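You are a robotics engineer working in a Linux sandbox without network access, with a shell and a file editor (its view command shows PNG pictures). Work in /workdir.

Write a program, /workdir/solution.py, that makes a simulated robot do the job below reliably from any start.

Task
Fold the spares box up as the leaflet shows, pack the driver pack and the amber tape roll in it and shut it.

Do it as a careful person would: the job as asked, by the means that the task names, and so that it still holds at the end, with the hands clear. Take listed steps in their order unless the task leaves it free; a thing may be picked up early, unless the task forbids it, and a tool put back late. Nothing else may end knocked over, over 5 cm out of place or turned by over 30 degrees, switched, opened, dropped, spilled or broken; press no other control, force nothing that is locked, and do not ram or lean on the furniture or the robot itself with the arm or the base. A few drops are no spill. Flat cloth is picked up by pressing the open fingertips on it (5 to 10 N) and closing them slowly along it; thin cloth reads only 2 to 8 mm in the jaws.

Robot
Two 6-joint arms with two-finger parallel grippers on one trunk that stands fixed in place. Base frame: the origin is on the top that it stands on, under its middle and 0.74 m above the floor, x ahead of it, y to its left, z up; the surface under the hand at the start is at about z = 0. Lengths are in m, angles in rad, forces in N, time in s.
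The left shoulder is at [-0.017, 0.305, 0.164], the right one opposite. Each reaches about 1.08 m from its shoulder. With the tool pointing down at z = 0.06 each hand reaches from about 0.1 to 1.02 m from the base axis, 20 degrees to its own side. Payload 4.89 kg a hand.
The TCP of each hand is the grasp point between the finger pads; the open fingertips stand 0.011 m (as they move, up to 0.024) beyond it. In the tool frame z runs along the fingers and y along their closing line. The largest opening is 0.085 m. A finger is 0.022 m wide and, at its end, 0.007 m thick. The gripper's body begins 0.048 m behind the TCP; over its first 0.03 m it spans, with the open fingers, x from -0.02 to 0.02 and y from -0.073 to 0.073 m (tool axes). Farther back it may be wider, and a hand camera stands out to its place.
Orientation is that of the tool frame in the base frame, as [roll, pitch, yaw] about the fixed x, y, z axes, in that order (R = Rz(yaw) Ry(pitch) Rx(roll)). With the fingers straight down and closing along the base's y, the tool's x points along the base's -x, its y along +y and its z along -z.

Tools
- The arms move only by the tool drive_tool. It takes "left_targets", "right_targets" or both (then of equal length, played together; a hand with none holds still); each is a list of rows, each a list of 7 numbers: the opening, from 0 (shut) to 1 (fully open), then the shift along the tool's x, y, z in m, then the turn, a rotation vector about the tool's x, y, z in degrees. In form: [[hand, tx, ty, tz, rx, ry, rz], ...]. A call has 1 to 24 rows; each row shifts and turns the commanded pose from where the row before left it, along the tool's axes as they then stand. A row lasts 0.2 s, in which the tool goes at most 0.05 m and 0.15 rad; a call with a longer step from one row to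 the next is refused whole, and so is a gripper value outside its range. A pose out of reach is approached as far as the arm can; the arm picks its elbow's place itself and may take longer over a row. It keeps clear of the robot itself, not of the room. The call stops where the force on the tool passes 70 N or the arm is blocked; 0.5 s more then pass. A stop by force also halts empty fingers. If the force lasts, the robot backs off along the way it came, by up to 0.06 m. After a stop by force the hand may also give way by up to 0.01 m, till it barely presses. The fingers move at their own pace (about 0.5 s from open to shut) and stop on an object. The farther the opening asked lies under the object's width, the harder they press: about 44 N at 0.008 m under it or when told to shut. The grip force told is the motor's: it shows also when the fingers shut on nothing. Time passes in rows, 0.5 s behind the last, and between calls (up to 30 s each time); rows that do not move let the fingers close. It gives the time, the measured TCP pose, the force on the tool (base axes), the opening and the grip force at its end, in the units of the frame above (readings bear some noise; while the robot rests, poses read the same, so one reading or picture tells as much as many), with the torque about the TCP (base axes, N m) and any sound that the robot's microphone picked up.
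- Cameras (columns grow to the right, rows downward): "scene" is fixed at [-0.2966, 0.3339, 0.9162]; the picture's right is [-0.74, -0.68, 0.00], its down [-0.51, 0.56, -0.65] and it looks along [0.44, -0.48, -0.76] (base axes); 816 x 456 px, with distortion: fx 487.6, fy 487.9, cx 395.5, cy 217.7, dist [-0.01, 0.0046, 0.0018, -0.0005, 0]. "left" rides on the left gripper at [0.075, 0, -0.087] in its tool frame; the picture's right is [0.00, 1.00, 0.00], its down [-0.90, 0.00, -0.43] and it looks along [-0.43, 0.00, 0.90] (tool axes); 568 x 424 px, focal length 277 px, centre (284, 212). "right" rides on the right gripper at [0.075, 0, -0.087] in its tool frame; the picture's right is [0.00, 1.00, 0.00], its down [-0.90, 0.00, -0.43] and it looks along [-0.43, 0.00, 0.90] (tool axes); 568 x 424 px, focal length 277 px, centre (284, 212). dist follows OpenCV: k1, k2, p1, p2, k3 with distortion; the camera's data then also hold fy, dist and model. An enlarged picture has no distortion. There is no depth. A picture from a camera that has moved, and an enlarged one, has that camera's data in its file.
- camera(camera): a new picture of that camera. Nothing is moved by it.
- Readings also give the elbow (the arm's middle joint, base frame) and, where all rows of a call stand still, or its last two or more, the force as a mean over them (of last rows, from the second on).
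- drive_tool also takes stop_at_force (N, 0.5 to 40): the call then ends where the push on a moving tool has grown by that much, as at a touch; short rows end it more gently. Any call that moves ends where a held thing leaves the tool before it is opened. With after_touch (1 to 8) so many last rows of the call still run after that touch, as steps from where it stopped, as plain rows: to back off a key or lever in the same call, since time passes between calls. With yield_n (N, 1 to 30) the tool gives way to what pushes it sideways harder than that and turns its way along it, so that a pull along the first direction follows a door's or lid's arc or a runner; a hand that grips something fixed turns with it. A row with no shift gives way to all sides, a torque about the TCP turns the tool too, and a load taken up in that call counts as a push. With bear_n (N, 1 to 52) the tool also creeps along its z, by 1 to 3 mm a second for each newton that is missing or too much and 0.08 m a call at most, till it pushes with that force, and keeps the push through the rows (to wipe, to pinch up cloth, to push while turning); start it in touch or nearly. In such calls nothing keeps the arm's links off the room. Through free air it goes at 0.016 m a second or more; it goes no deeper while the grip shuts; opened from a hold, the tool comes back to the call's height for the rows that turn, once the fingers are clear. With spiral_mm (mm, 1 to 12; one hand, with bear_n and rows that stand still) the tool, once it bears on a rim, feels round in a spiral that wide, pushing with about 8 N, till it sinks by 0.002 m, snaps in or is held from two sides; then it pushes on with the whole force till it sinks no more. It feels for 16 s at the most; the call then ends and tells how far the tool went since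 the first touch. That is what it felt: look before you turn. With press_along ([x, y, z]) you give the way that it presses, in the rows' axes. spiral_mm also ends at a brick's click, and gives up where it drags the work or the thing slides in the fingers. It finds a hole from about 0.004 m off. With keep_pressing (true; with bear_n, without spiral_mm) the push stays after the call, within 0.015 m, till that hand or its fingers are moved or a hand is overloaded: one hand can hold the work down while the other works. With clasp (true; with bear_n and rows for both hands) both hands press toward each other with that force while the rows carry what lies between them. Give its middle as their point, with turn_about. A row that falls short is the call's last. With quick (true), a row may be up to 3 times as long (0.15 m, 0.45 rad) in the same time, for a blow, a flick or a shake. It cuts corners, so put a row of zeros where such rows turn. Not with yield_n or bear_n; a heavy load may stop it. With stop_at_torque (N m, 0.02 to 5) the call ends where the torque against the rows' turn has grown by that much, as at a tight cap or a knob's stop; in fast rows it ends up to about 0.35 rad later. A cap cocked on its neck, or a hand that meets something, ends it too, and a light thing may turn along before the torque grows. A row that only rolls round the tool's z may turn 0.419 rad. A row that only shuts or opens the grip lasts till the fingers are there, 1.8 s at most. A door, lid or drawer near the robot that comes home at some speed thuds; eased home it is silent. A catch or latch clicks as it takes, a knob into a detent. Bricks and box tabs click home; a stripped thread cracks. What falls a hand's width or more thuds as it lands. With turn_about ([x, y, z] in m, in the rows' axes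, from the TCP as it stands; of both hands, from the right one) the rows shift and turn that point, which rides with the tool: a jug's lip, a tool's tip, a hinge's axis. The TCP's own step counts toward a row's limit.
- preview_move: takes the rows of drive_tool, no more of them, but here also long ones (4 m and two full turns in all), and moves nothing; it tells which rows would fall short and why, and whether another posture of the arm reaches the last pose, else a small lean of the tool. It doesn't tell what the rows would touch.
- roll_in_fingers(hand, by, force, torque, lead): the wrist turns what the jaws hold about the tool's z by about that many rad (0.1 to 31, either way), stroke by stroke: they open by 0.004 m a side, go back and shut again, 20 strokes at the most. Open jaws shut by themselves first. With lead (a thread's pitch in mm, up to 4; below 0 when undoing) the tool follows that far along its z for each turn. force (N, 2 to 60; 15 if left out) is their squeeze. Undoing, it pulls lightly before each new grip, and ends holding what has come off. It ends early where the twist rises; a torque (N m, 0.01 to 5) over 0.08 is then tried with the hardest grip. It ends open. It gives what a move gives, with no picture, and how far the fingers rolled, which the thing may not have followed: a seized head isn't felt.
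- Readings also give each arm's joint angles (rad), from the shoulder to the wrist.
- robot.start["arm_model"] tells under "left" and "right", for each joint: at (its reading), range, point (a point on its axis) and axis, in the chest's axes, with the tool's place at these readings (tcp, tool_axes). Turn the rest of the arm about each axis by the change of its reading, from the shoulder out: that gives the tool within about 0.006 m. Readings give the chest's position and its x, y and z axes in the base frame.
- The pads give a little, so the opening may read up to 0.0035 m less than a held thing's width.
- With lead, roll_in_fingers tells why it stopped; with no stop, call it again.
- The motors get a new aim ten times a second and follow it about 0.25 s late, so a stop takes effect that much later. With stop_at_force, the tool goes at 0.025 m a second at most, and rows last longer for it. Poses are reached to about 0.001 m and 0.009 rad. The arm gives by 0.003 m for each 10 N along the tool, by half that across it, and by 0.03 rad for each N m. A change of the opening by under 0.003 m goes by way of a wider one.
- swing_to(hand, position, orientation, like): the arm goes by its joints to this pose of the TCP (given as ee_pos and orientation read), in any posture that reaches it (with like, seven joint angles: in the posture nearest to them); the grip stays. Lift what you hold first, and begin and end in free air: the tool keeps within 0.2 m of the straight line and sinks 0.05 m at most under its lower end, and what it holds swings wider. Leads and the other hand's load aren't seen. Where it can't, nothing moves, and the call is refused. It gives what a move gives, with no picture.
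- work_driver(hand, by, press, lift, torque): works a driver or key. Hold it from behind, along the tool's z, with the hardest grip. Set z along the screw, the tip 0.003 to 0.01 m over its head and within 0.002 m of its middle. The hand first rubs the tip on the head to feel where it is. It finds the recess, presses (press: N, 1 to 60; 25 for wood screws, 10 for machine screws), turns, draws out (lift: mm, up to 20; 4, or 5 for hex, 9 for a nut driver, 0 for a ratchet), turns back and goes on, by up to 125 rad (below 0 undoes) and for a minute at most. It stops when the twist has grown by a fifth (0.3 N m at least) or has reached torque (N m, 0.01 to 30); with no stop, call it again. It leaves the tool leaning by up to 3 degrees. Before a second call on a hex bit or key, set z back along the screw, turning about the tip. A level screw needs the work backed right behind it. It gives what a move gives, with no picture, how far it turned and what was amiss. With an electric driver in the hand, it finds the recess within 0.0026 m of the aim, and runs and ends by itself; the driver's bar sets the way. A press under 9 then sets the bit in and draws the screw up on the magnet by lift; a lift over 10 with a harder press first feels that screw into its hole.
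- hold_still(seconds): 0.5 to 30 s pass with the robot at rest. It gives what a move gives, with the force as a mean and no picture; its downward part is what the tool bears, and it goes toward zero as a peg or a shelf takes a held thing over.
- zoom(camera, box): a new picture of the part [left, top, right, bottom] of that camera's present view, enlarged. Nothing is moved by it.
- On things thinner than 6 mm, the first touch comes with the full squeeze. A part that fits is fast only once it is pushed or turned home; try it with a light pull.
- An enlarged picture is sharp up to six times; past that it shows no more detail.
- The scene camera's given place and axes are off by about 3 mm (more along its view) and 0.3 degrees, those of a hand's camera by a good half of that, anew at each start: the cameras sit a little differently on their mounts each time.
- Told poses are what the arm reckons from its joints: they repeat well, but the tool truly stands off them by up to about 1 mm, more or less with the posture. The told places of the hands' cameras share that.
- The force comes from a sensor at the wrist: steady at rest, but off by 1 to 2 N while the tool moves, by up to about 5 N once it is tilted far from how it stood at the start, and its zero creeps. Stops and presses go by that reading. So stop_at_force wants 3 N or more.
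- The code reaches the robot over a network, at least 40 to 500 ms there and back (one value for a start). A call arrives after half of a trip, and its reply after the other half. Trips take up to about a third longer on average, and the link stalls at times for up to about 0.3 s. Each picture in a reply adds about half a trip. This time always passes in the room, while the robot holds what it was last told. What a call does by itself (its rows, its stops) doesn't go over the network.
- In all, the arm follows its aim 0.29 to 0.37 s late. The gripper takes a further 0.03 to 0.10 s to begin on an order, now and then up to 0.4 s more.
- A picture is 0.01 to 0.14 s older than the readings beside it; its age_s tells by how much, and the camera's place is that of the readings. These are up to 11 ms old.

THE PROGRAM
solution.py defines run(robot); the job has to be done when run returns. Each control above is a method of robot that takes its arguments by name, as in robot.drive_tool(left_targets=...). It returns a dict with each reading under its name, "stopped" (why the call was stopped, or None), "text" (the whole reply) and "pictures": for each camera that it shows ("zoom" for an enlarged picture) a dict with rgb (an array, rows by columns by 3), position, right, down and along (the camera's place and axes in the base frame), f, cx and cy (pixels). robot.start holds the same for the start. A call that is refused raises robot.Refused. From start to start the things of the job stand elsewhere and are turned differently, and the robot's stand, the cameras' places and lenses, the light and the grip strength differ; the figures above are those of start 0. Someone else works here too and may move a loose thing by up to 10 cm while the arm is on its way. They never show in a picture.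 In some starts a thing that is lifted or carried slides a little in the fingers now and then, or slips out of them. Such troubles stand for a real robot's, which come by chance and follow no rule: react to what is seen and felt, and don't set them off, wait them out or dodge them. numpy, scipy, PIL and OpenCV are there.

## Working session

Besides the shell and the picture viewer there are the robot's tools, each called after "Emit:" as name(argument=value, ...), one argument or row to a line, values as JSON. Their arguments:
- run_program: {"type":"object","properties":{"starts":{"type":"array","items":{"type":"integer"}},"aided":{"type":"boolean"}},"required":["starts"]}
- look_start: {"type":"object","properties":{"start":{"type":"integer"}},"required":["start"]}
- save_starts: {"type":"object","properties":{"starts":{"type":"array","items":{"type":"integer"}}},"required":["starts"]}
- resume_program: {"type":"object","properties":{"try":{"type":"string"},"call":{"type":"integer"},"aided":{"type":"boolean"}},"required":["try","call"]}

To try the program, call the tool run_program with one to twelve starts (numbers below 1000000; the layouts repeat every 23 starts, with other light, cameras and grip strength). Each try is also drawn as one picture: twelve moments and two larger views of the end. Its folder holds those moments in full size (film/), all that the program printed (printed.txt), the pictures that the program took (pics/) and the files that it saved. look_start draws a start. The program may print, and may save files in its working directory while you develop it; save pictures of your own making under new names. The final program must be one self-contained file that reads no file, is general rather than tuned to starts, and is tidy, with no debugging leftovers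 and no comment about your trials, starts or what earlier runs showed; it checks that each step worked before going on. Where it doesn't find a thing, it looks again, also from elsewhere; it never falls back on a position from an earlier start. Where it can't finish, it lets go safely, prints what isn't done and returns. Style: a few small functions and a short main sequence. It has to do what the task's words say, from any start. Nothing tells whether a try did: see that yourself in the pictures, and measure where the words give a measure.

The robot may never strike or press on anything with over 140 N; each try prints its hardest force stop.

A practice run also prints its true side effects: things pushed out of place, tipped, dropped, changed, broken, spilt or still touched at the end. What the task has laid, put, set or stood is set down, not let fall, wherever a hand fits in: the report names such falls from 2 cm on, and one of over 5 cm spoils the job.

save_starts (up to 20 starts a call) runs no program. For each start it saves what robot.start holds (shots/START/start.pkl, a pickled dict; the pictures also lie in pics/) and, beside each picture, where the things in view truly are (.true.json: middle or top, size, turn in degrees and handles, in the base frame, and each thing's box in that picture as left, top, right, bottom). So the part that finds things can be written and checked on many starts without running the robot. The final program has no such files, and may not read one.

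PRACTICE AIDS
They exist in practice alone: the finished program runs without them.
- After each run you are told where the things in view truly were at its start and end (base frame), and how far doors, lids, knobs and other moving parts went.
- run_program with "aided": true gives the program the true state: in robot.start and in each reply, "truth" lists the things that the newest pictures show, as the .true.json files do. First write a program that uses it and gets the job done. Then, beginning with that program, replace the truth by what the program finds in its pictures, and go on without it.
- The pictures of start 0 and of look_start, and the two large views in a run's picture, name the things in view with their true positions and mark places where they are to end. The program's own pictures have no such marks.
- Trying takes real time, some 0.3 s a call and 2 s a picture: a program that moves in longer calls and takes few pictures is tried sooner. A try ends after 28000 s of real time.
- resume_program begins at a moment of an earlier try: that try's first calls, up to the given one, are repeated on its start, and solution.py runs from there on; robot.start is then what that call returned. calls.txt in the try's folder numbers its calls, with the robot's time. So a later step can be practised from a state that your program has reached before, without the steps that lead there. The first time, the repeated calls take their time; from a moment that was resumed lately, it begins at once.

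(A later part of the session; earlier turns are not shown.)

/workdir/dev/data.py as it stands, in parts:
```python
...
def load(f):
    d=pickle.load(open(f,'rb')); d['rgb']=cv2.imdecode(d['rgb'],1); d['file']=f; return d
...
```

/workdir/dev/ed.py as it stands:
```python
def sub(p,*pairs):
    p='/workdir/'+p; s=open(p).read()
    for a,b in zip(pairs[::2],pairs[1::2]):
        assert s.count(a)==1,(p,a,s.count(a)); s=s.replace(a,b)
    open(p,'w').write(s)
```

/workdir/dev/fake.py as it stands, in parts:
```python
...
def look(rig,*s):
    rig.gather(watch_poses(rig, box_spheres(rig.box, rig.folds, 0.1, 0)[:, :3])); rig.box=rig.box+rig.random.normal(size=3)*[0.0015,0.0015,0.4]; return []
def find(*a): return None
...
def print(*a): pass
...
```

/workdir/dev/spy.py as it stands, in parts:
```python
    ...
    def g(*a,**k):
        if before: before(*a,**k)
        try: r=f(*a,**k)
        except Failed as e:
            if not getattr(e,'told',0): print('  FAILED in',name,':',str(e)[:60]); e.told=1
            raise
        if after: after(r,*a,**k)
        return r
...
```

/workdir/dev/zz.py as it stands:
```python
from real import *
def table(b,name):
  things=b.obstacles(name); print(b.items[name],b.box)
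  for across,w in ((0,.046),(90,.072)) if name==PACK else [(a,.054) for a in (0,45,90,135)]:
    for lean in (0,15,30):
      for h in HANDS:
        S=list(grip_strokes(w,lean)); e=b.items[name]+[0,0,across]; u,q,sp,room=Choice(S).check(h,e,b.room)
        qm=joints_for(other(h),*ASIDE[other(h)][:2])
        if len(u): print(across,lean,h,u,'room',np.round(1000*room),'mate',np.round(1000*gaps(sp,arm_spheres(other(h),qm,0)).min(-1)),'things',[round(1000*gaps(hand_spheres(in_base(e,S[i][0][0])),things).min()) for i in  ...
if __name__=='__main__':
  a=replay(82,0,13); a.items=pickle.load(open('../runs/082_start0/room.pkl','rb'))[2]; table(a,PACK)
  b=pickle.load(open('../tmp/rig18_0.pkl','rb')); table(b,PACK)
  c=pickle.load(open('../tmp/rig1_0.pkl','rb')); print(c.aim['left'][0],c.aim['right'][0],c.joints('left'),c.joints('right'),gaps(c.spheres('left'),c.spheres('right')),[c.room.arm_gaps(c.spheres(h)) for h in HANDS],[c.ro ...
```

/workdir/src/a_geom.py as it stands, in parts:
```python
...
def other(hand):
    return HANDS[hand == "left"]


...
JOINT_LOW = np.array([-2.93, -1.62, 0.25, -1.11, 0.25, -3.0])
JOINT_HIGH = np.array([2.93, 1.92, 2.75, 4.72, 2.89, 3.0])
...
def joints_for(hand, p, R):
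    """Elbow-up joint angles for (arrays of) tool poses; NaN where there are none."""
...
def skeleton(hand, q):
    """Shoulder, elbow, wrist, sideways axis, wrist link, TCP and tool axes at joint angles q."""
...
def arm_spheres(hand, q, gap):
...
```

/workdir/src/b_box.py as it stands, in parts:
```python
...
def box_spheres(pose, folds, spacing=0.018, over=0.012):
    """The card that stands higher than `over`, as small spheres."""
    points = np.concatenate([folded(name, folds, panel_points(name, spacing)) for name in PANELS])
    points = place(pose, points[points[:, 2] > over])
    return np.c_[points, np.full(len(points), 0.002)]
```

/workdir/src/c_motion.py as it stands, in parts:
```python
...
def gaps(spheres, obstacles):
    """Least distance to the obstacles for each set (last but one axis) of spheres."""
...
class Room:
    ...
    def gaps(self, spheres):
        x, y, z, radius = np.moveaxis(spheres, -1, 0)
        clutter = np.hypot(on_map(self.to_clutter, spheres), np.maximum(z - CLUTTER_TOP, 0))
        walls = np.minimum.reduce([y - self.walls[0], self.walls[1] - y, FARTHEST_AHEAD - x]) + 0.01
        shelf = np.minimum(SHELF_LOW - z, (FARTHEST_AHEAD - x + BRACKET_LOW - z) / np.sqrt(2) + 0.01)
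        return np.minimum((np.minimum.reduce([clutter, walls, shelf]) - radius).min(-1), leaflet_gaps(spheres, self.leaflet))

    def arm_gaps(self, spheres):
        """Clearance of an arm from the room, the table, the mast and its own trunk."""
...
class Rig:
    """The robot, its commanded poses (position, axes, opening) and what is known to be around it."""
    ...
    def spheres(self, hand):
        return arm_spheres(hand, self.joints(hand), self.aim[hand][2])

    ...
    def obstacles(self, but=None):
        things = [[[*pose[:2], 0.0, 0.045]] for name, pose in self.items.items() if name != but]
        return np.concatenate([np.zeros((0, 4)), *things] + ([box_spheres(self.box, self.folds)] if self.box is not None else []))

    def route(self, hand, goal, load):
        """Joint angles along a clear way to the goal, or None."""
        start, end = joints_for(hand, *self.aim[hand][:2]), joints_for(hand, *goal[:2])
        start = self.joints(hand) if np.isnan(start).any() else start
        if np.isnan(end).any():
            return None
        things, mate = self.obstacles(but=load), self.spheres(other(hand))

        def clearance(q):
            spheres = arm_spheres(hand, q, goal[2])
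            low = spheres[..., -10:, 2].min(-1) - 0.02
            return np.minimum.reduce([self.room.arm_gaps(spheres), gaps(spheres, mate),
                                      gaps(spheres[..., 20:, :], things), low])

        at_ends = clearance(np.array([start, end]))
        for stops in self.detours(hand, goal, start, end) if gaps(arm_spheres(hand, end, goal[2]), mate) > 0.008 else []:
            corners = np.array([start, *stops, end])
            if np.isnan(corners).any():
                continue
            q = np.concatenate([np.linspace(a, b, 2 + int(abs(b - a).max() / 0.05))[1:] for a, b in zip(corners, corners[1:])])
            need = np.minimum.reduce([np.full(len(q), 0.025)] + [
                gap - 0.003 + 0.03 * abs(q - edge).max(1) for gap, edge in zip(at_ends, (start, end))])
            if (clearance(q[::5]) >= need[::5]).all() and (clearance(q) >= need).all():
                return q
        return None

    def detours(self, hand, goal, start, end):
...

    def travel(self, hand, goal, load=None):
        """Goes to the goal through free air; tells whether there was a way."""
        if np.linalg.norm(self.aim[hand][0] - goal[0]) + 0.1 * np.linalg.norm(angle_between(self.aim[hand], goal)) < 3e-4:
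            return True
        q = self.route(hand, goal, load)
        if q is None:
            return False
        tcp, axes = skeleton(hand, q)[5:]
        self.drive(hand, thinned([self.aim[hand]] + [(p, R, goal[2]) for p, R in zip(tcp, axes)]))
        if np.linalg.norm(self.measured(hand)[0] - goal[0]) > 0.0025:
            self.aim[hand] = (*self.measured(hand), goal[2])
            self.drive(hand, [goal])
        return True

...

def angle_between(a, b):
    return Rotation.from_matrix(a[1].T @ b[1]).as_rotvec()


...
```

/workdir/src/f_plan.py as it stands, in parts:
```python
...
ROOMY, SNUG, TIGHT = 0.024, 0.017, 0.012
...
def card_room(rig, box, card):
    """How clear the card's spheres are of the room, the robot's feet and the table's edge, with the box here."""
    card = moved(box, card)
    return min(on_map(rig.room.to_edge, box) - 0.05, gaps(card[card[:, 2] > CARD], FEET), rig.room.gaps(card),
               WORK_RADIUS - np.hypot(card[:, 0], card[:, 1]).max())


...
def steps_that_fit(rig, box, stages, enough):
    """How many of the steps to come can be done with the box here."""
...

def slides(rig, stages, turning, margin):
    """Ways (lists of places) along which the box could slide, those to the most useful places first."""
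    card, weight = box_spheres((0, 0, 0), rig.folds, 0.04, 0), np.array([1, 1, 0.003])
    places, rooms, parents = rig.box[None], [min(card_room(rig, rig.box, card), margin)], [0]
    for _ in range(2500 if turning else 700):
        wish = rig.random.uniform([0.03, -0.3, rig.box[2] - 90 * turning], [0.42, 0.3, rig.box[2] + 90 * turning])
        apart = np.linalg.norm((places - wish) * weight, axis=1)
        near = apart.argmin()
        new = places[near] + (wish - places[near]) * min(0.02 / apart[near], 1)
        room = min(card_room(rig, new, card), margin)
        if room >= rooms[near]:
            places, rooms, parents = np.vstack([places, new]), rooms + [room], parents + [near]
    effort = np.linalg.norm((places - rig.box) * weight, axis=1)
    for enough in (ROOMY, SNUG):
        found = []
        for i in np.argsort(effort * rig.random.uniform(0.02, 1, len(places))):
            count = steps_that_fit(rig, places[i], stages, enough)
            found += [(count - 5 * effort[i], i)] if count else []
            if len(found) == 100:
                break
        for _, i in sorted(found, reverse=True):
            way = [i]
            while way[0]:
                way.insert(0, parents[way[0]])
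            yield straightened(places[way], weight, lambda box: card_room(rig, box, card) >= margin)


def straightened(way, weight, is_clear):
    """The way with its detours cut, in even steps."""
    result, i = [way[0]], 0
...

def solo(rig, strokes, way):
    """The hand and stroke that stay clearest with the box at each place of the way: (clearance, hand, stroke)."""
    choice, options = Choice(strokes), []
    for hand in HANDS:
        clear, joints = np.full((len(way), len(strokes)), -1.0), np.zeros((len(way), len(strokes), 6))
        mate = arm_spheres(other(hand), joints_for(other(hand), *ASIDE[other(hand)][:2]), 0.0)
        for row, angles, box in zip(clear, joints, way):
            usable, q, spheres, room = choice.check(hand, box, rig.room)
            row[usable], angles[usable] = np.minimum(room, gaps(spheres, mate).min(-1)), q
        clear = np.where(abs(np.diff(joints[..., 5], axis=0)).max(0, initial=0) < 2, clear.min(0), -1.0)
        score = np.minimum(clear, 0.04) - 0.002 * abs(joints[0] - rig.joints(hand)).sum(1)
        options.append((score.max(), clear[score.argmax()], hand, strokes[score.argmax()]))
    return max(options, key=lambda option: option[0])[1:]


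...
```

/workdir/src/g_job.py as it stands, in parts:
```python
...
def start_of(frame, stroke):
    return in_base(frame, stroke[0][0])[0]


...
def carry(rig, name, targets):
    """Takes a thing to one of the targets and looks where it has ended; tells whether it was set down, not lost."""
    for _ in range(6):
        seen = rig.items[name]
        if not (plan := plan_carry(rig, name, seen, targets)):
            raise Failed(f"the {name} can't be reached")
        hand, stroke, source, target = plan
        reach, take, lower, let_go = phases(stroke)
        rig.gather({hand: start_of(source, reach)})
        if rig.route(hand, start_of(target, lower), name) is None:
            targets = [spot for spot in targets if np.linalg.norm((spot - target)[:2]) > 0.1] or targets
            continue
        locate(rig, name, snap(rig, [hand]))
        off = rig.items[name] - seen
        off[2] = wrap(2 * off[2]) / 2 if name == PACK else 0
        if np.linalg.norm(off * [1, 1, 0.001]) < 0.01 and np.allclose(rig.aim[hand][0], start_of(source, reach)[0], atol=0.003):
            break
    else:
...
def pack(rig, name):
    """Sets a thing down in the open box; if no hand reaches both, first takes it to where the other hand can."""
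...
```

```bash
cd /workdir/dev; sed -i 's/rig.gather(watch_poses(rig, box_spheres(rig.box, rig.folds, 0.1, 0)\[:, :3\]));/watch(rig, box_spheres(rig.box, rig.folds, 0.1, 0)[:, :3],0);/' fake.py; cat > zy.py <<'E'
from zz import *
_r=Rig.route; N=[0]
def route(s,hand,goal,load):
    q=_r(s,hand,goal,load)
    if q is None and N[0]<3:
        N[0]+=1; a,b=joints_for(hand,*s.aim[hand][:2]),joints_for(hand,*goal[:2]); print(hand,load,s.aim[hand][0],goal[0],a,b,'mate',s.aim[other(hand)][0])
        for stops in list(itertools.islice(s.detours(hand,goal,a,b),5))[::2]:
            c=np.array([a,*stops,b]); q=np.concatenate([np.linspace(u,v,12) for u,v in zip(c,c[1:])]); sp=arm_spheres(hand,q,goal[2])
            print('   ',[(round(1000*g[0]),round(1000*g.min()),int(g.argmin()),round(1000*g[-1])) for g in (s.room.arm_gaps(sp),gaps(sp,s.spheres(other(hand))),gaps(sp[:,20:],s.obstacles(load)))])
    return q
Rig.route=route
for k in ('0_0','8_0'):
    b=pickle.load(open(f'../tmp/rig{k}.pkl','rb')); N[0]=0; print(b.items,b.box,b.room.leaflet)
    try: rp.pack(b,list(b.items)[0])
    except Failed as e: print(e)
E
python3 zy.py
```

```text
{'amber tape roll': array([ 0.48, -0.46, 14.4 ])} [  0.273   0.247 140.907] [  0.3    -0.116 274.4  ]
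right amber tape roll [ 0.483 -0.464  0.121] [0.3   0.225 0.098] [-0.507  0.041  2.101  1.915  1.437  0.526] [ 1.108  0.617  1.41   1.969  1.826 -1.344] mate [0.38 0.3  0.42]
    [(76, -43, 8, 75), (427, 50, 10, 91), (496, 42, 10, 45)]
    [(76, -28, 20, 75), (427, 12, 22, 91), (496, 45, 35, 45)]
    [(76, 48, 21, 75), (427, -17, 27, 91), (496, 45, 35, 45)]
right amber tape roll [ 0.483 -0.464  0.098] [0.3   0.225 0.098] [-0.507  0.076  2.132  1.982  1.437  0.526] [ 1.108  0.617  1.41   1.969  1.826 -1.344] mate [0.38 0.3  0.42]
    [(60, -43, 8, 75), (427, 51, 10, 91), (489, 41, 10, 45)]
    [(60, -28, 20, 75), (427, 12, 22, 91), (489, 45, 35, 45)]
    [(60, 48, 21, 75), (427, -17, 27, 91), (489, 45, 35, 45)]
{'driver pack': array([  0.26,   0.38, -14.8 ]), 'amber tape roll': array([ 0.4 , -0.46,  0.2 ])} [  0.389   0.2   134.716] [  0.43  -0.1  251.2 ]
right driver pack [0.26  0.38  0.124] [0.361 0.217 0.098] [1.163 0.881 0.867 1.748 1.572 1.421] [0.938 0.601 1.43  2.031 1.571 1.728] mate [0.38 0.3  0.42]
    [(51, 51, 0, 129), (25, 6, 7, 40), (128, 28, 8, 51)]
    [(51, 51, 0, 129), (25, -20, 20, 40), (128, 51, 35, 51)]
    [(51, 51, 0, 129), (25, -41, 16, 40), (128, 51, 35, 51)]
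right driver pack [0.26  0.38  0.098] [0.361 0.217 0.098] [1.163 0.896 0.904 1.801 1.572 1.421] [0.938 0.601 1.43  2.031 1.571 1.728] mate [0.38 0.3  0.42]
    [(50, 50, 0, 129), (26, 12, 7, 40), (119, 22, 8, 51)]
    [(50, 50, 0, 129), (26, -20, 20, 40), (119, 51, 35, 51)]
    [(50, 50, 0, 129), (26, -37, 16, 40), (119, 51, 35, 51)]
```

```bash
cd /workdir/dev && python3 - <<'E'
s=open('../src/c_motion.py').read()
a=s.index('        at_ends = clearance(np.array([start, end]))'); b=s.index('    def travel(')
s=s[:a]+'''        def passable(*corners):
            q = through(corners)
            need = np.minimum.reduce([np.full(len(q), 0.025)] + [
                gap - 0.003 + 0.03 * abs(q - edge).max(1) for gap, edge in zip(at_ends, (start, end))])
            return (clearance(q[::5]) >= need[::5]).all() and (clearance(q) >= need).all()

        if gaps(arm_spheres(hand, end, goal[2]), mate) < 0.008:
            return None
        at_ends = clearance(np.array([start, end]))
        for z in (0.0, 0.13, 0.18, 0.25, 0.33):
            raised = [joints_for(hand, np.maximum(p, [-9, -9, z]), R) for p, R, _ in (self.aim[hand], goal)]
            corners = [start, *(q for q in raised if not np.isnan(q).any()), end]
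            if passable(*corners):
                return corners
        return detour(start, end, passable, self.random)

'''+s[b:]
s=s.replace('''"""Joint angles along a clear way to the goal, or None."""''','''"""The joint angles at the corners of a clear way to the goal, or None."""''')
s=s.replace('''        q = self.route(hand, goal, load)
        if q is None:
            return False
        tcp, axes = skeleton(hand, q)[5:]
''','''        if not (corners := self.route(hand, goal, load)):
            return False
        tcp, axes = skeleton(hand, through(corners))[5:]
''')
s=s.replace('''def angle_between(a, b):''','''def through(corners):
    return np.concatenate([np.linspace(a, b, 2 + int(abs(b - a).max() / 0.05))[1:] for a, b in zip(corners, corners[1:])])


def shortened(way, passable):
    """The way without the corners that can be cut."""
    if len(way) < 3:
        return list(way)
    farthest = next((i for i in range(len(way) - 1, 1, -1) if passable(way[0], way[i])), 1)
    return [way[0]] + shortened(way[farthest:], passable)


def detour(start, end, passable, random):
    """Grows trees of ways from both postures, with the fingers about down, till they meet; None if they don't."""
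    trees = [[[start]], [[end]]]
    nearest = lambda tree, q: min(tree, key=lambda way: abs(way[-1] - q) @ [1, 1, 1, 0.3, 0.3, 0.2])
    for count in range(500):
        wish = start + random.uniform(-0.1, 1.1, 6) * (end - start) + random.normal(size=6) * [0.2, 0.35, 0.35, 0, 0.1, 0.3]
        wish[1] = max(wish[1] - 0.2, -0.8)
        wish[3] = wish[1] + wish[2]
        way = nearest(trees[count % 2], wish)
        new = np.clip(way[-1] + (wish - way[-1]) * min(0.3 / abs(wish - way[-1]).max(), 1), JOINT_LOW, JOINT_HIGH)
        if passable(way[-1], new):
            trees[count % 2].append(way + [new])
            there, back = (nearest(tree, new) for tree in trees)
            if passable(there[-1], back[-1]):
                return shortened(there + back[::-1], passable)
    return None


def angle_between(a, b):''')
open('../src/c_motion.py','w').write(s)
s=open('../src/f_plan.py').read()
a=s.index('def slides('); b=s.index('def solo(')
s=s[:a]+'''def slides(rig, stages, turning, margin):
    """Ways (lists of places) along which the box could slide, those to the most useful places first."""
    card, weight = box_spheres((0, 0, 0), rig.folds, 0.04, 0), np.array([1, 1, 0.003])
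    room_at = lambda box: min(card_room(rig, box, card), margin)
    between = lambda a, b: np.linspace(a, b, 2 + int(np.linalg.norm((b - a) * weight) / 0.02))[1:]
    places, rooms, ways = rig.box[None], [room_at(rig.box)], [[rig.box]]
    for _ in range(2500 if turning else 700):
        wish = rig.random.uniform([0.03, -0.3, rig.box[2] - 90 * turning], [0.42, 0.3, rig.box[2] + 90 * turning])
        if len(places) < 20:
            wish = rig.box + rig.random.normal(size=3) * [0.01, 0.01, 3 * turning]
        apart = np.linalg.norm((places - wish) * weight, axis=1)
        near = apart.argmin()
        new = places[near] + (wish - places[near]) * min(0.02 / apart[near], 1)
        if (room := room_at(new)) >= rooms[near]:
            places, rooms, ways = np.vstack([places, new]), rooms + [room], ways + [ways[near] + [new]]
    effort = np.linalg.norm((places - rig.box) * weight, axis=1)
    for enough in (ROOMY, SNUG):
        found = []
        for i in np.argsort(effort * rig.random.uniform(0.02, 1, len(places)))[1:]:
            count = steps_that_fit(rig, places[i], stages, enough)
            found += [(count - 5 * effort[i], i)] if count else []
            if len(found) == 100:
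                break
        for _, i in sorted(found, reverse=True):
            corners = shortened(ways[i], lambda a, b: all(room_at(box) == margin for box in between(a, b)))
            yield np.concatenate([corners[:1], *map(between, corners, corners[1:])])


'''+s[b:]
open('../src/f_plan.py','w').write(s)
from ed import sub
sub('src/g_job.py','if rig.route(hand, start_of(target, lower), name) is None:','if not rig.route(hand, start_of(target, lower), name):')
E
export OMP_NUM_THREADS=1; python3 real.py "[0]" 0 1 7 8 18; echo; python3 real.py "range(1,7)" 0 1 5 21
```

```text
1/0: pack>0.20,-0.54 (0.18,-0.20,342). (0.18,-0.04,357). (0.12,-0.14,435). (0.23,-0.17,377). (0.06,-0.21,326). [slide_box ['wing-']: there is no room to fold the box] (0.24,-0.28,379). (0.18,-0.13,343). pack>0.21,-0.13 roll>0.14,-0.12 (0.15,-0.14,279). cpu 29
0/0: pack>0.32,0.38 (0.05,-0.14,203). (0.08,-0.16,128). (0.05,-0.21,104). (0.10,-0.17,43). [slide_box ['hook']: there is no room to fold the box] roll>0.46,0.38 (0.15,0.05,15). (0.26,0.20,99). pack>0.60,0.36 (0.31,0.24,117). (0.25,0.27,147). pack>0.22,0.29 roll>0.28,0.25 (0.33,0.23,108). cpu 40
7/0:ok s3 c5 cpu 19; 8/0:ok s2 c4 cpu 17; 18/0:ok s3 c4 cpu 30; 
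0/1:ok s9 c5 cpu 22; 1/1:ok s7 c3 cpu 30; 5/1:ok s8 c4 cpu 23; 21/1:ok s4 c4 cpu 22; 0/2:ok s11 c4 cpu 27; 1/2: pack>0.20,-0.54 (0.18,-0.19,342). (0.18,-0.11,353). (0.19,-0.06,353). (0.16,-0.13,281). (0.18,-0.13,276). (0.18,-0.15,355). (0.08,-0.22,331). [slide_box ['wing-']: there is no room to fold the box] (0.22,-0.29,393). (0.17,-0.16,332). pack>0.21,-0.16 roll>0.14,-0.14 (0.18,-0.11,282). cpu 35
5/2:ok s7 c3 cpu 23; 21/2:ok s4 c5 cpu 21; 1/3:ok s8 c3 cpu 28; 5/3:ok s7 c4 cpu 24; 0/3:ok s8 c5 cpu 68; 21/3:ok s4 c4 cpu 23; 0/4:ok s9 c5 cpu 33; 1/4:ok s8 c3 cpu 27; 5/4:ok s8 c4 cpu 24; 21/4:ok s5 c5 cpu 24; 0/5:ok s7 c6 cpu 26; 1/5:ok s9 c3 cpu 24; 5/5:ok s7 c4 cpu 24; 21/5:ok s4 c6 cpu 25; 0/6:ok s9 c4 cpu 22; 1/6:ok s8 c3 cpu 22; 5/6:ok s9 c4 cpu 29; 21/6:ok s4 c6 cpu 20; 
```

```bash
cd /workdir/dev && python3 - <<'E'
from ed import sub
sub('src/f_plan.py','''    for _ in range(2500 if turning else 700):''','''    for count in range(3000 if turning else 900):''','''        if len(places) < 20:
            wish = rig.box + rig.random.normal(size=3)''','''        if len(places) < count / 8:
            wish = rig.random.choice(places) + rig.random.normal(size=3)''')
E
export OMP_NUM_THREADS=1; MOVE=1 timeout 575 python3 real.py "[11]"
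```

```text
1/11: pack>0.20,-0.54 (0.14,-0.20,342). (0.17,-0.18,375). Mp0.14,-0.54. (0.17,-0.13,450). (0.23,0.06,522). (0.21,0.15,538). (0.16,0.08,548). [carry driver pack: the driver pack can't be reached] FAIL Failed("'driver pack' didn't work out") ['attempt'] cpu 34
0/11:ok s10 c4 cpu 40; 3/11:ok s4 c6 cpu 23; 4/11:ok s2 c3 cpu 13; 2/11:. roll>0.32,0.42 (0.27,-0.08,173) Mp0.13,0.31. (0.32,0.03,184). [carry driver pack: the driver pack can't be reached] FAIL Failed("'driver pack' didn't work out") ['attempt'] cpu 48
5/11:ok s7 c6 cpu 26; 6/11:ok s3 c3 cpu 21; 8/11:ok s2 c5 cpu 14; 7/11:ok s4 c5 cpu 21; 9/11:ok s3 c2 cpu 20; 10/11:ok s2 c4 cpu 21; 12/11:ok s4 c4 cpu 22; 11/11:ok s4 c4 cpu 36; 13/11:ok s4 c4 cpu 21; 15/11:ok s2 c3 cpu 22; 16/11:ok s2 c4 cpu 21; 17/11:ok s2 c3 cpu 20; 18/11:ok s2 c4 cpu 21; 19/11:ok s2 c3 cpu 18; 20/11:ok s2 c3 cpu 18; 22/11:ok s1 c3 cpu 12; 21/11:ok s5 c4 cpu 27; 25/11:ok s2 c4 cpu 24; 24/11:ok s9 c3 cpu 30; 37/11:ok s3 c2 cpu 19; 
```

```bash
cd /workdir/dev; export OMP_NUM_THREADS=1; MOVE=1 timeout 575 python3 real.py "[12]"
```

```text
1/12:ok s8 c3 cpu 32; 0/12:ok s7 c5 cpu 34; 2/12:ok s2 c3 cpu 21; 3/12:ok s4 c3 cpu 27; 4/12:ok s1 c4 cpu 16; 6/12:ok s2 c4 cpu 20; 5/12:ok s7 c4 cpu 29; 8/12:ok s2 c4 cpu 16; 7/12:ok s5 c4 cpu 31; 9/12:ok s4 c3 cpu 27; 10/12:ok s3 c4 cpu 24; 12/12:ok s4 c4 cpu 25; 11/12:ok s4 c6 cpu 36; 15/12:ok s1 c3 cpu 15; 13/12:ok s3 c4 cpu 18; 16/12:ok s2 c3 cpu 21; 17/12:ok s2 c3 cpu 22; 19/12:ok s2 c3 cpu 16; 18/12:ok s4 c3 cpu 32; 20/12:ok s2 c3 cpu 18; 22/12:ok s1 c3 cpu 12; 21/12:ok s4 c4 cpu 25; 25/12:ok s2 c4 cpu 20; 24/12:ok s8 c3 cpu 30; 37/12:ok s4 c2 cpu 28; 
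```

```bash
cd /workdir && ls && wc -l src/*.py && cat dev/b dev/s dev/l && cat dev/spy.py
```

```text
__pycache__
dev
old
pics
runs
shots
solution.py
src
start0
tmp
  144 src/a_geom.py
   68 src/b_box.py
  252 src/c_motion.py
  270 src/d_vision.py
  225 src/e_strokes.py
  244 src/f_plan.py
  291 src/g_job.py
 1494 total
#!/bin/bash
cd /workdir; cat src/*.py dev/dbg.py $(for x in "$@"; do echo dev/$x.py; done) > solution.py; python3 -m py_compile solution.py
#!/usr/bin/env python3
"""compact summary of the newest run (or run number)"""
import sys,glob,re,os
D=glob.glob('/workdir/runs/*'); n=int(sys.argv[1]) if sys.argv[1:] else max(int(os.path.basename(d).split('_')[0]) for d in D)
for d in sorted(glob.glob(f'/workdir/runs/{n:03d}_*'),key=lambda d:int(d.split('start')[1])):
    k=int(d.split('start')[1]); out=f'[{k}={k%23}]'; worst=0
    for l in open(d+'/log.txt'):
        l=l.strip()
        if l.startswith('# '): out+=' '+l[2:].replace('front ear','FE').replace('back ear','BE').replace('carry amber tape ','').replace('carry driver ','').replace('side','S').replace('wing','W')
        elif l.startswith('<t='):
            m=re.search(r'n=(\d+) a=([\d.]+)>(?: e=(\S+))?(.*)',l)
            if int(m[1])>2 or float(m[2])<0.94: out+=f'(n{m[1]} a{m[2]})'
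            if m[3]: worst=max(worst,*[abs(float(x)) for x in m[3].split(',')[:2]])
            R={'S':(80,93),'FE':(78,92),'BE':(80,95),'W':(87,99),'FL':(64,92),'BK':(5,92)}
            for nm,a,b in re.findall(r'(\S+)=(-?\d+)/(-?\d+)',m[4]):
                lo,hi=R.get(nm.rstrip('+-'),(0,0)); a=int(a)
                if not(lo<=a<=hi) and not (nm[1]=='E' and -14<a<2) and not (nm,round(a/10)) in (('FR',3),('FR',9),('RIM',5),('RIM',9),('RIM',10),('IN',0),('IN',8),('IN',9),('LID',9),('LID',0)) and a!=0: out+=f'<{nm}={a}/{b}>'
        elif l.startswith('!'): out+=' cc' if 'click, click' in l else ' {'+re.sub(r'stopped in row \d+ \(\w+ hand\): |the force on the tool | hand out of reach.*can','',l[2:])[:70]+'}'
        elif l.startswith('leaflet'): out+=' '+re.sub(r'\s+',' ',l.split('] ',1)[1] if l[8]=='[' else l).split(' off')[0]
        elif l.startswith(('<','Looking')): pass
        else: out+=' ['+l[:150]+']'
    print(out,f'err {worst}')
#!/bin/bash
n=${1:-1}
for d in $(ls -d /workdir/runs/* | sort -t/ -k4 -n | tail -$n); do echo "#### $d"; cut -c1-220 $d/log.txt | sed -z 's/\n   </ </g'; done

# ---- spying wrappers: log estimates against the truth (if aided) and keep the pictures
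import traceback
TAG=['survey']
def fmt(a,b,m=360):
    d=turn(Z,-b[2])[:2,:2]@(a-b)[:2]*1000
    return '%.1f,%.1f,%.1f'%(*d,(a[2]-b[2]+m/2)%m-m/2)
def spy(robot):
    d,c=robot.drive_tool,robot.camera
    def drive_tool(**k):
        r=d(**k)
        if (r['stopped'] and 'left the tool' not in r['stopped']) or 'heard' in r['text'] or 'out of reach' in r['text']:
            h=list(k)[0][:-8]; print('    !',f"t={r['t']:.0f}",h, (r['stopped'] or '')[:70], *[l[:90] for l in r['text'].split('\n') if 'heard' in l or 'out of reach' in l], np.array(r[h+'_ee_pos']) if r['stopped'] else '')
        return r
    def camera(camera):
        rep=note(c(camera=camera)); rig=RIGS[-1]; out=dict(rep['pictures'][camera])
        out['rgb']=cv2.imencode('.png',out['rgb'])[1]; out['cam']=camera; out['tag']=TAG[0]
        out['reading']={k:v for k,v in rig.reading.items() if k not in ('pictures','text','truth')}; out['truth']={k:dict(v) for k,v in TRUTH.items()}; out['folds']=dict(rig.folds); out['box']=rig.box
        out['offsets']={h:o.copy() for h,o in rig.offsets.items()}; out['leaflet']=rig.room.leaflet; out['items']=dict(rig.items)
        pickle.dump(out,open(f'p{NSHOT[0]:03d}.pkl','wb')); NSHOT[0]+=1
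        return rep
    robot.drive_tool=drive_tool; robot.camera=camera
def wrapped(name,before=None,after=None):
    f=globals()[name]
    def g(*a,**k):
        if before: before(*a,**k)
        try: r=f(*a,**k)
        except Failed as e:
            if not getattr(e,'told',0): print('  FAILED in',name,':',str(e)[:60]); e.told=1
            raise
        if after: after(r,*a,**k)
        return r
    globals()[name]=g
def after_look(views,rig,*s):
    out=f"   <t={rig.reading['t']:.0f} p{NSHOT[0]-1} {rig.box[0]:.3f},{rig.box[1]:.3f},{rig.box[2]:.0f} n={len(views)} a={agreement(views,rig.box,rig.folds):.2f}>"
    T=true_folds()
    if 'spares box' in TRUTH: out+=' e='+fmt(rig.box,true_box())
    else: T=rig.folds
    out+=' '+' '.join(f"{SHORT[k]}={v:.0f}/{rig.folds.get(k,0):.0f}" for k,v in T.items() if abs(v-LASTF.get(k,0))>2.5 or abs(v-rig.folds.get(k,0))>(25 if 'ear' in k else 8))
    LASTF.update({k:v for k,v in T.items() if abs(v-LASTF.get(k,0))>2.5}); print(out)
def after_locate(_,rig,name,views):
    t=TRUTH.get(name); print(f'   <{name[-4:]} p{NSHOT[0]-1}>',np.round(rig.items[name],3), fmt(rig.items[name],np.array([*t['centre'][:2],t['yaw']]),180) if t else '')
def after_survey(_,rig):
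    L=true_leaflet(); r=rig.room; print('leaflet',r.leaflet,fmt(r.leaflet,L) if L is not None and r.leaflet is not None else L,'walls',np.array(r.walls),'x',MAP[r.to_edge>0][:,0].min().round(3),MAP[r.to_edge>0][:,0].max().round(3),'clutter',(r.to_clutter==0).sum(),'off',*(1000*o for o in rig.offsets.values()))
    pickle.dump((r.__dict__,rig.box,rig.items,rig.offsets),open('room.pkl','wb'))
def tag(t): TAG[0]=t; print('#',t)
_init=Rig.__init__
def init(s,robot): spy(robot); _init(s,robot); RIGS.append(s); note(robot.start)
Rig.__init__=init
wrapped('look',None,after_look); wrapped('locate',None,after_locate); wrapped('survey',None,after_survey)
wrapped('fold',lambda rig,step:tag(step)); wrapped('slide_box',lambda *a:tag('slide'),lambda _,rig,s:print('   <goal>',rig.box.round(3)))
wrapped('carry',lambda rig,name,t:tag('carry '+name),lambda ok,*a: ok or print('  lost')); wrapped('confirm')
_run=run
def run(robot):
    try: _run(robot)
    except Exception: print(traceback.format_exc()[-900:])
    print('end t',RIGS[-1].reading['t'],'cpu',round(time.process_time()))
def after_plan(r,rig,name,source,targets):
    if r and TAG[0].startswith('carry'): print('   <plan>',r[0],np.round(r[2],3),np.round(r[3],3),'lean',round(np.degrees(np.arccos(-r[1][0][0][0][1][2,2]))))
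wrapped('plan_carry',None,after_plan)
_travel=Rig.travel
def travel(rig,hand,goal,load=None):
    ok=_travel(rig,hand,goal,load)
    if load and not (ok and rig.opening(hand)>0.03): print('  carried',ok,round(rig.opening(hand),4))
    return ok
Rig.travel=travel
```

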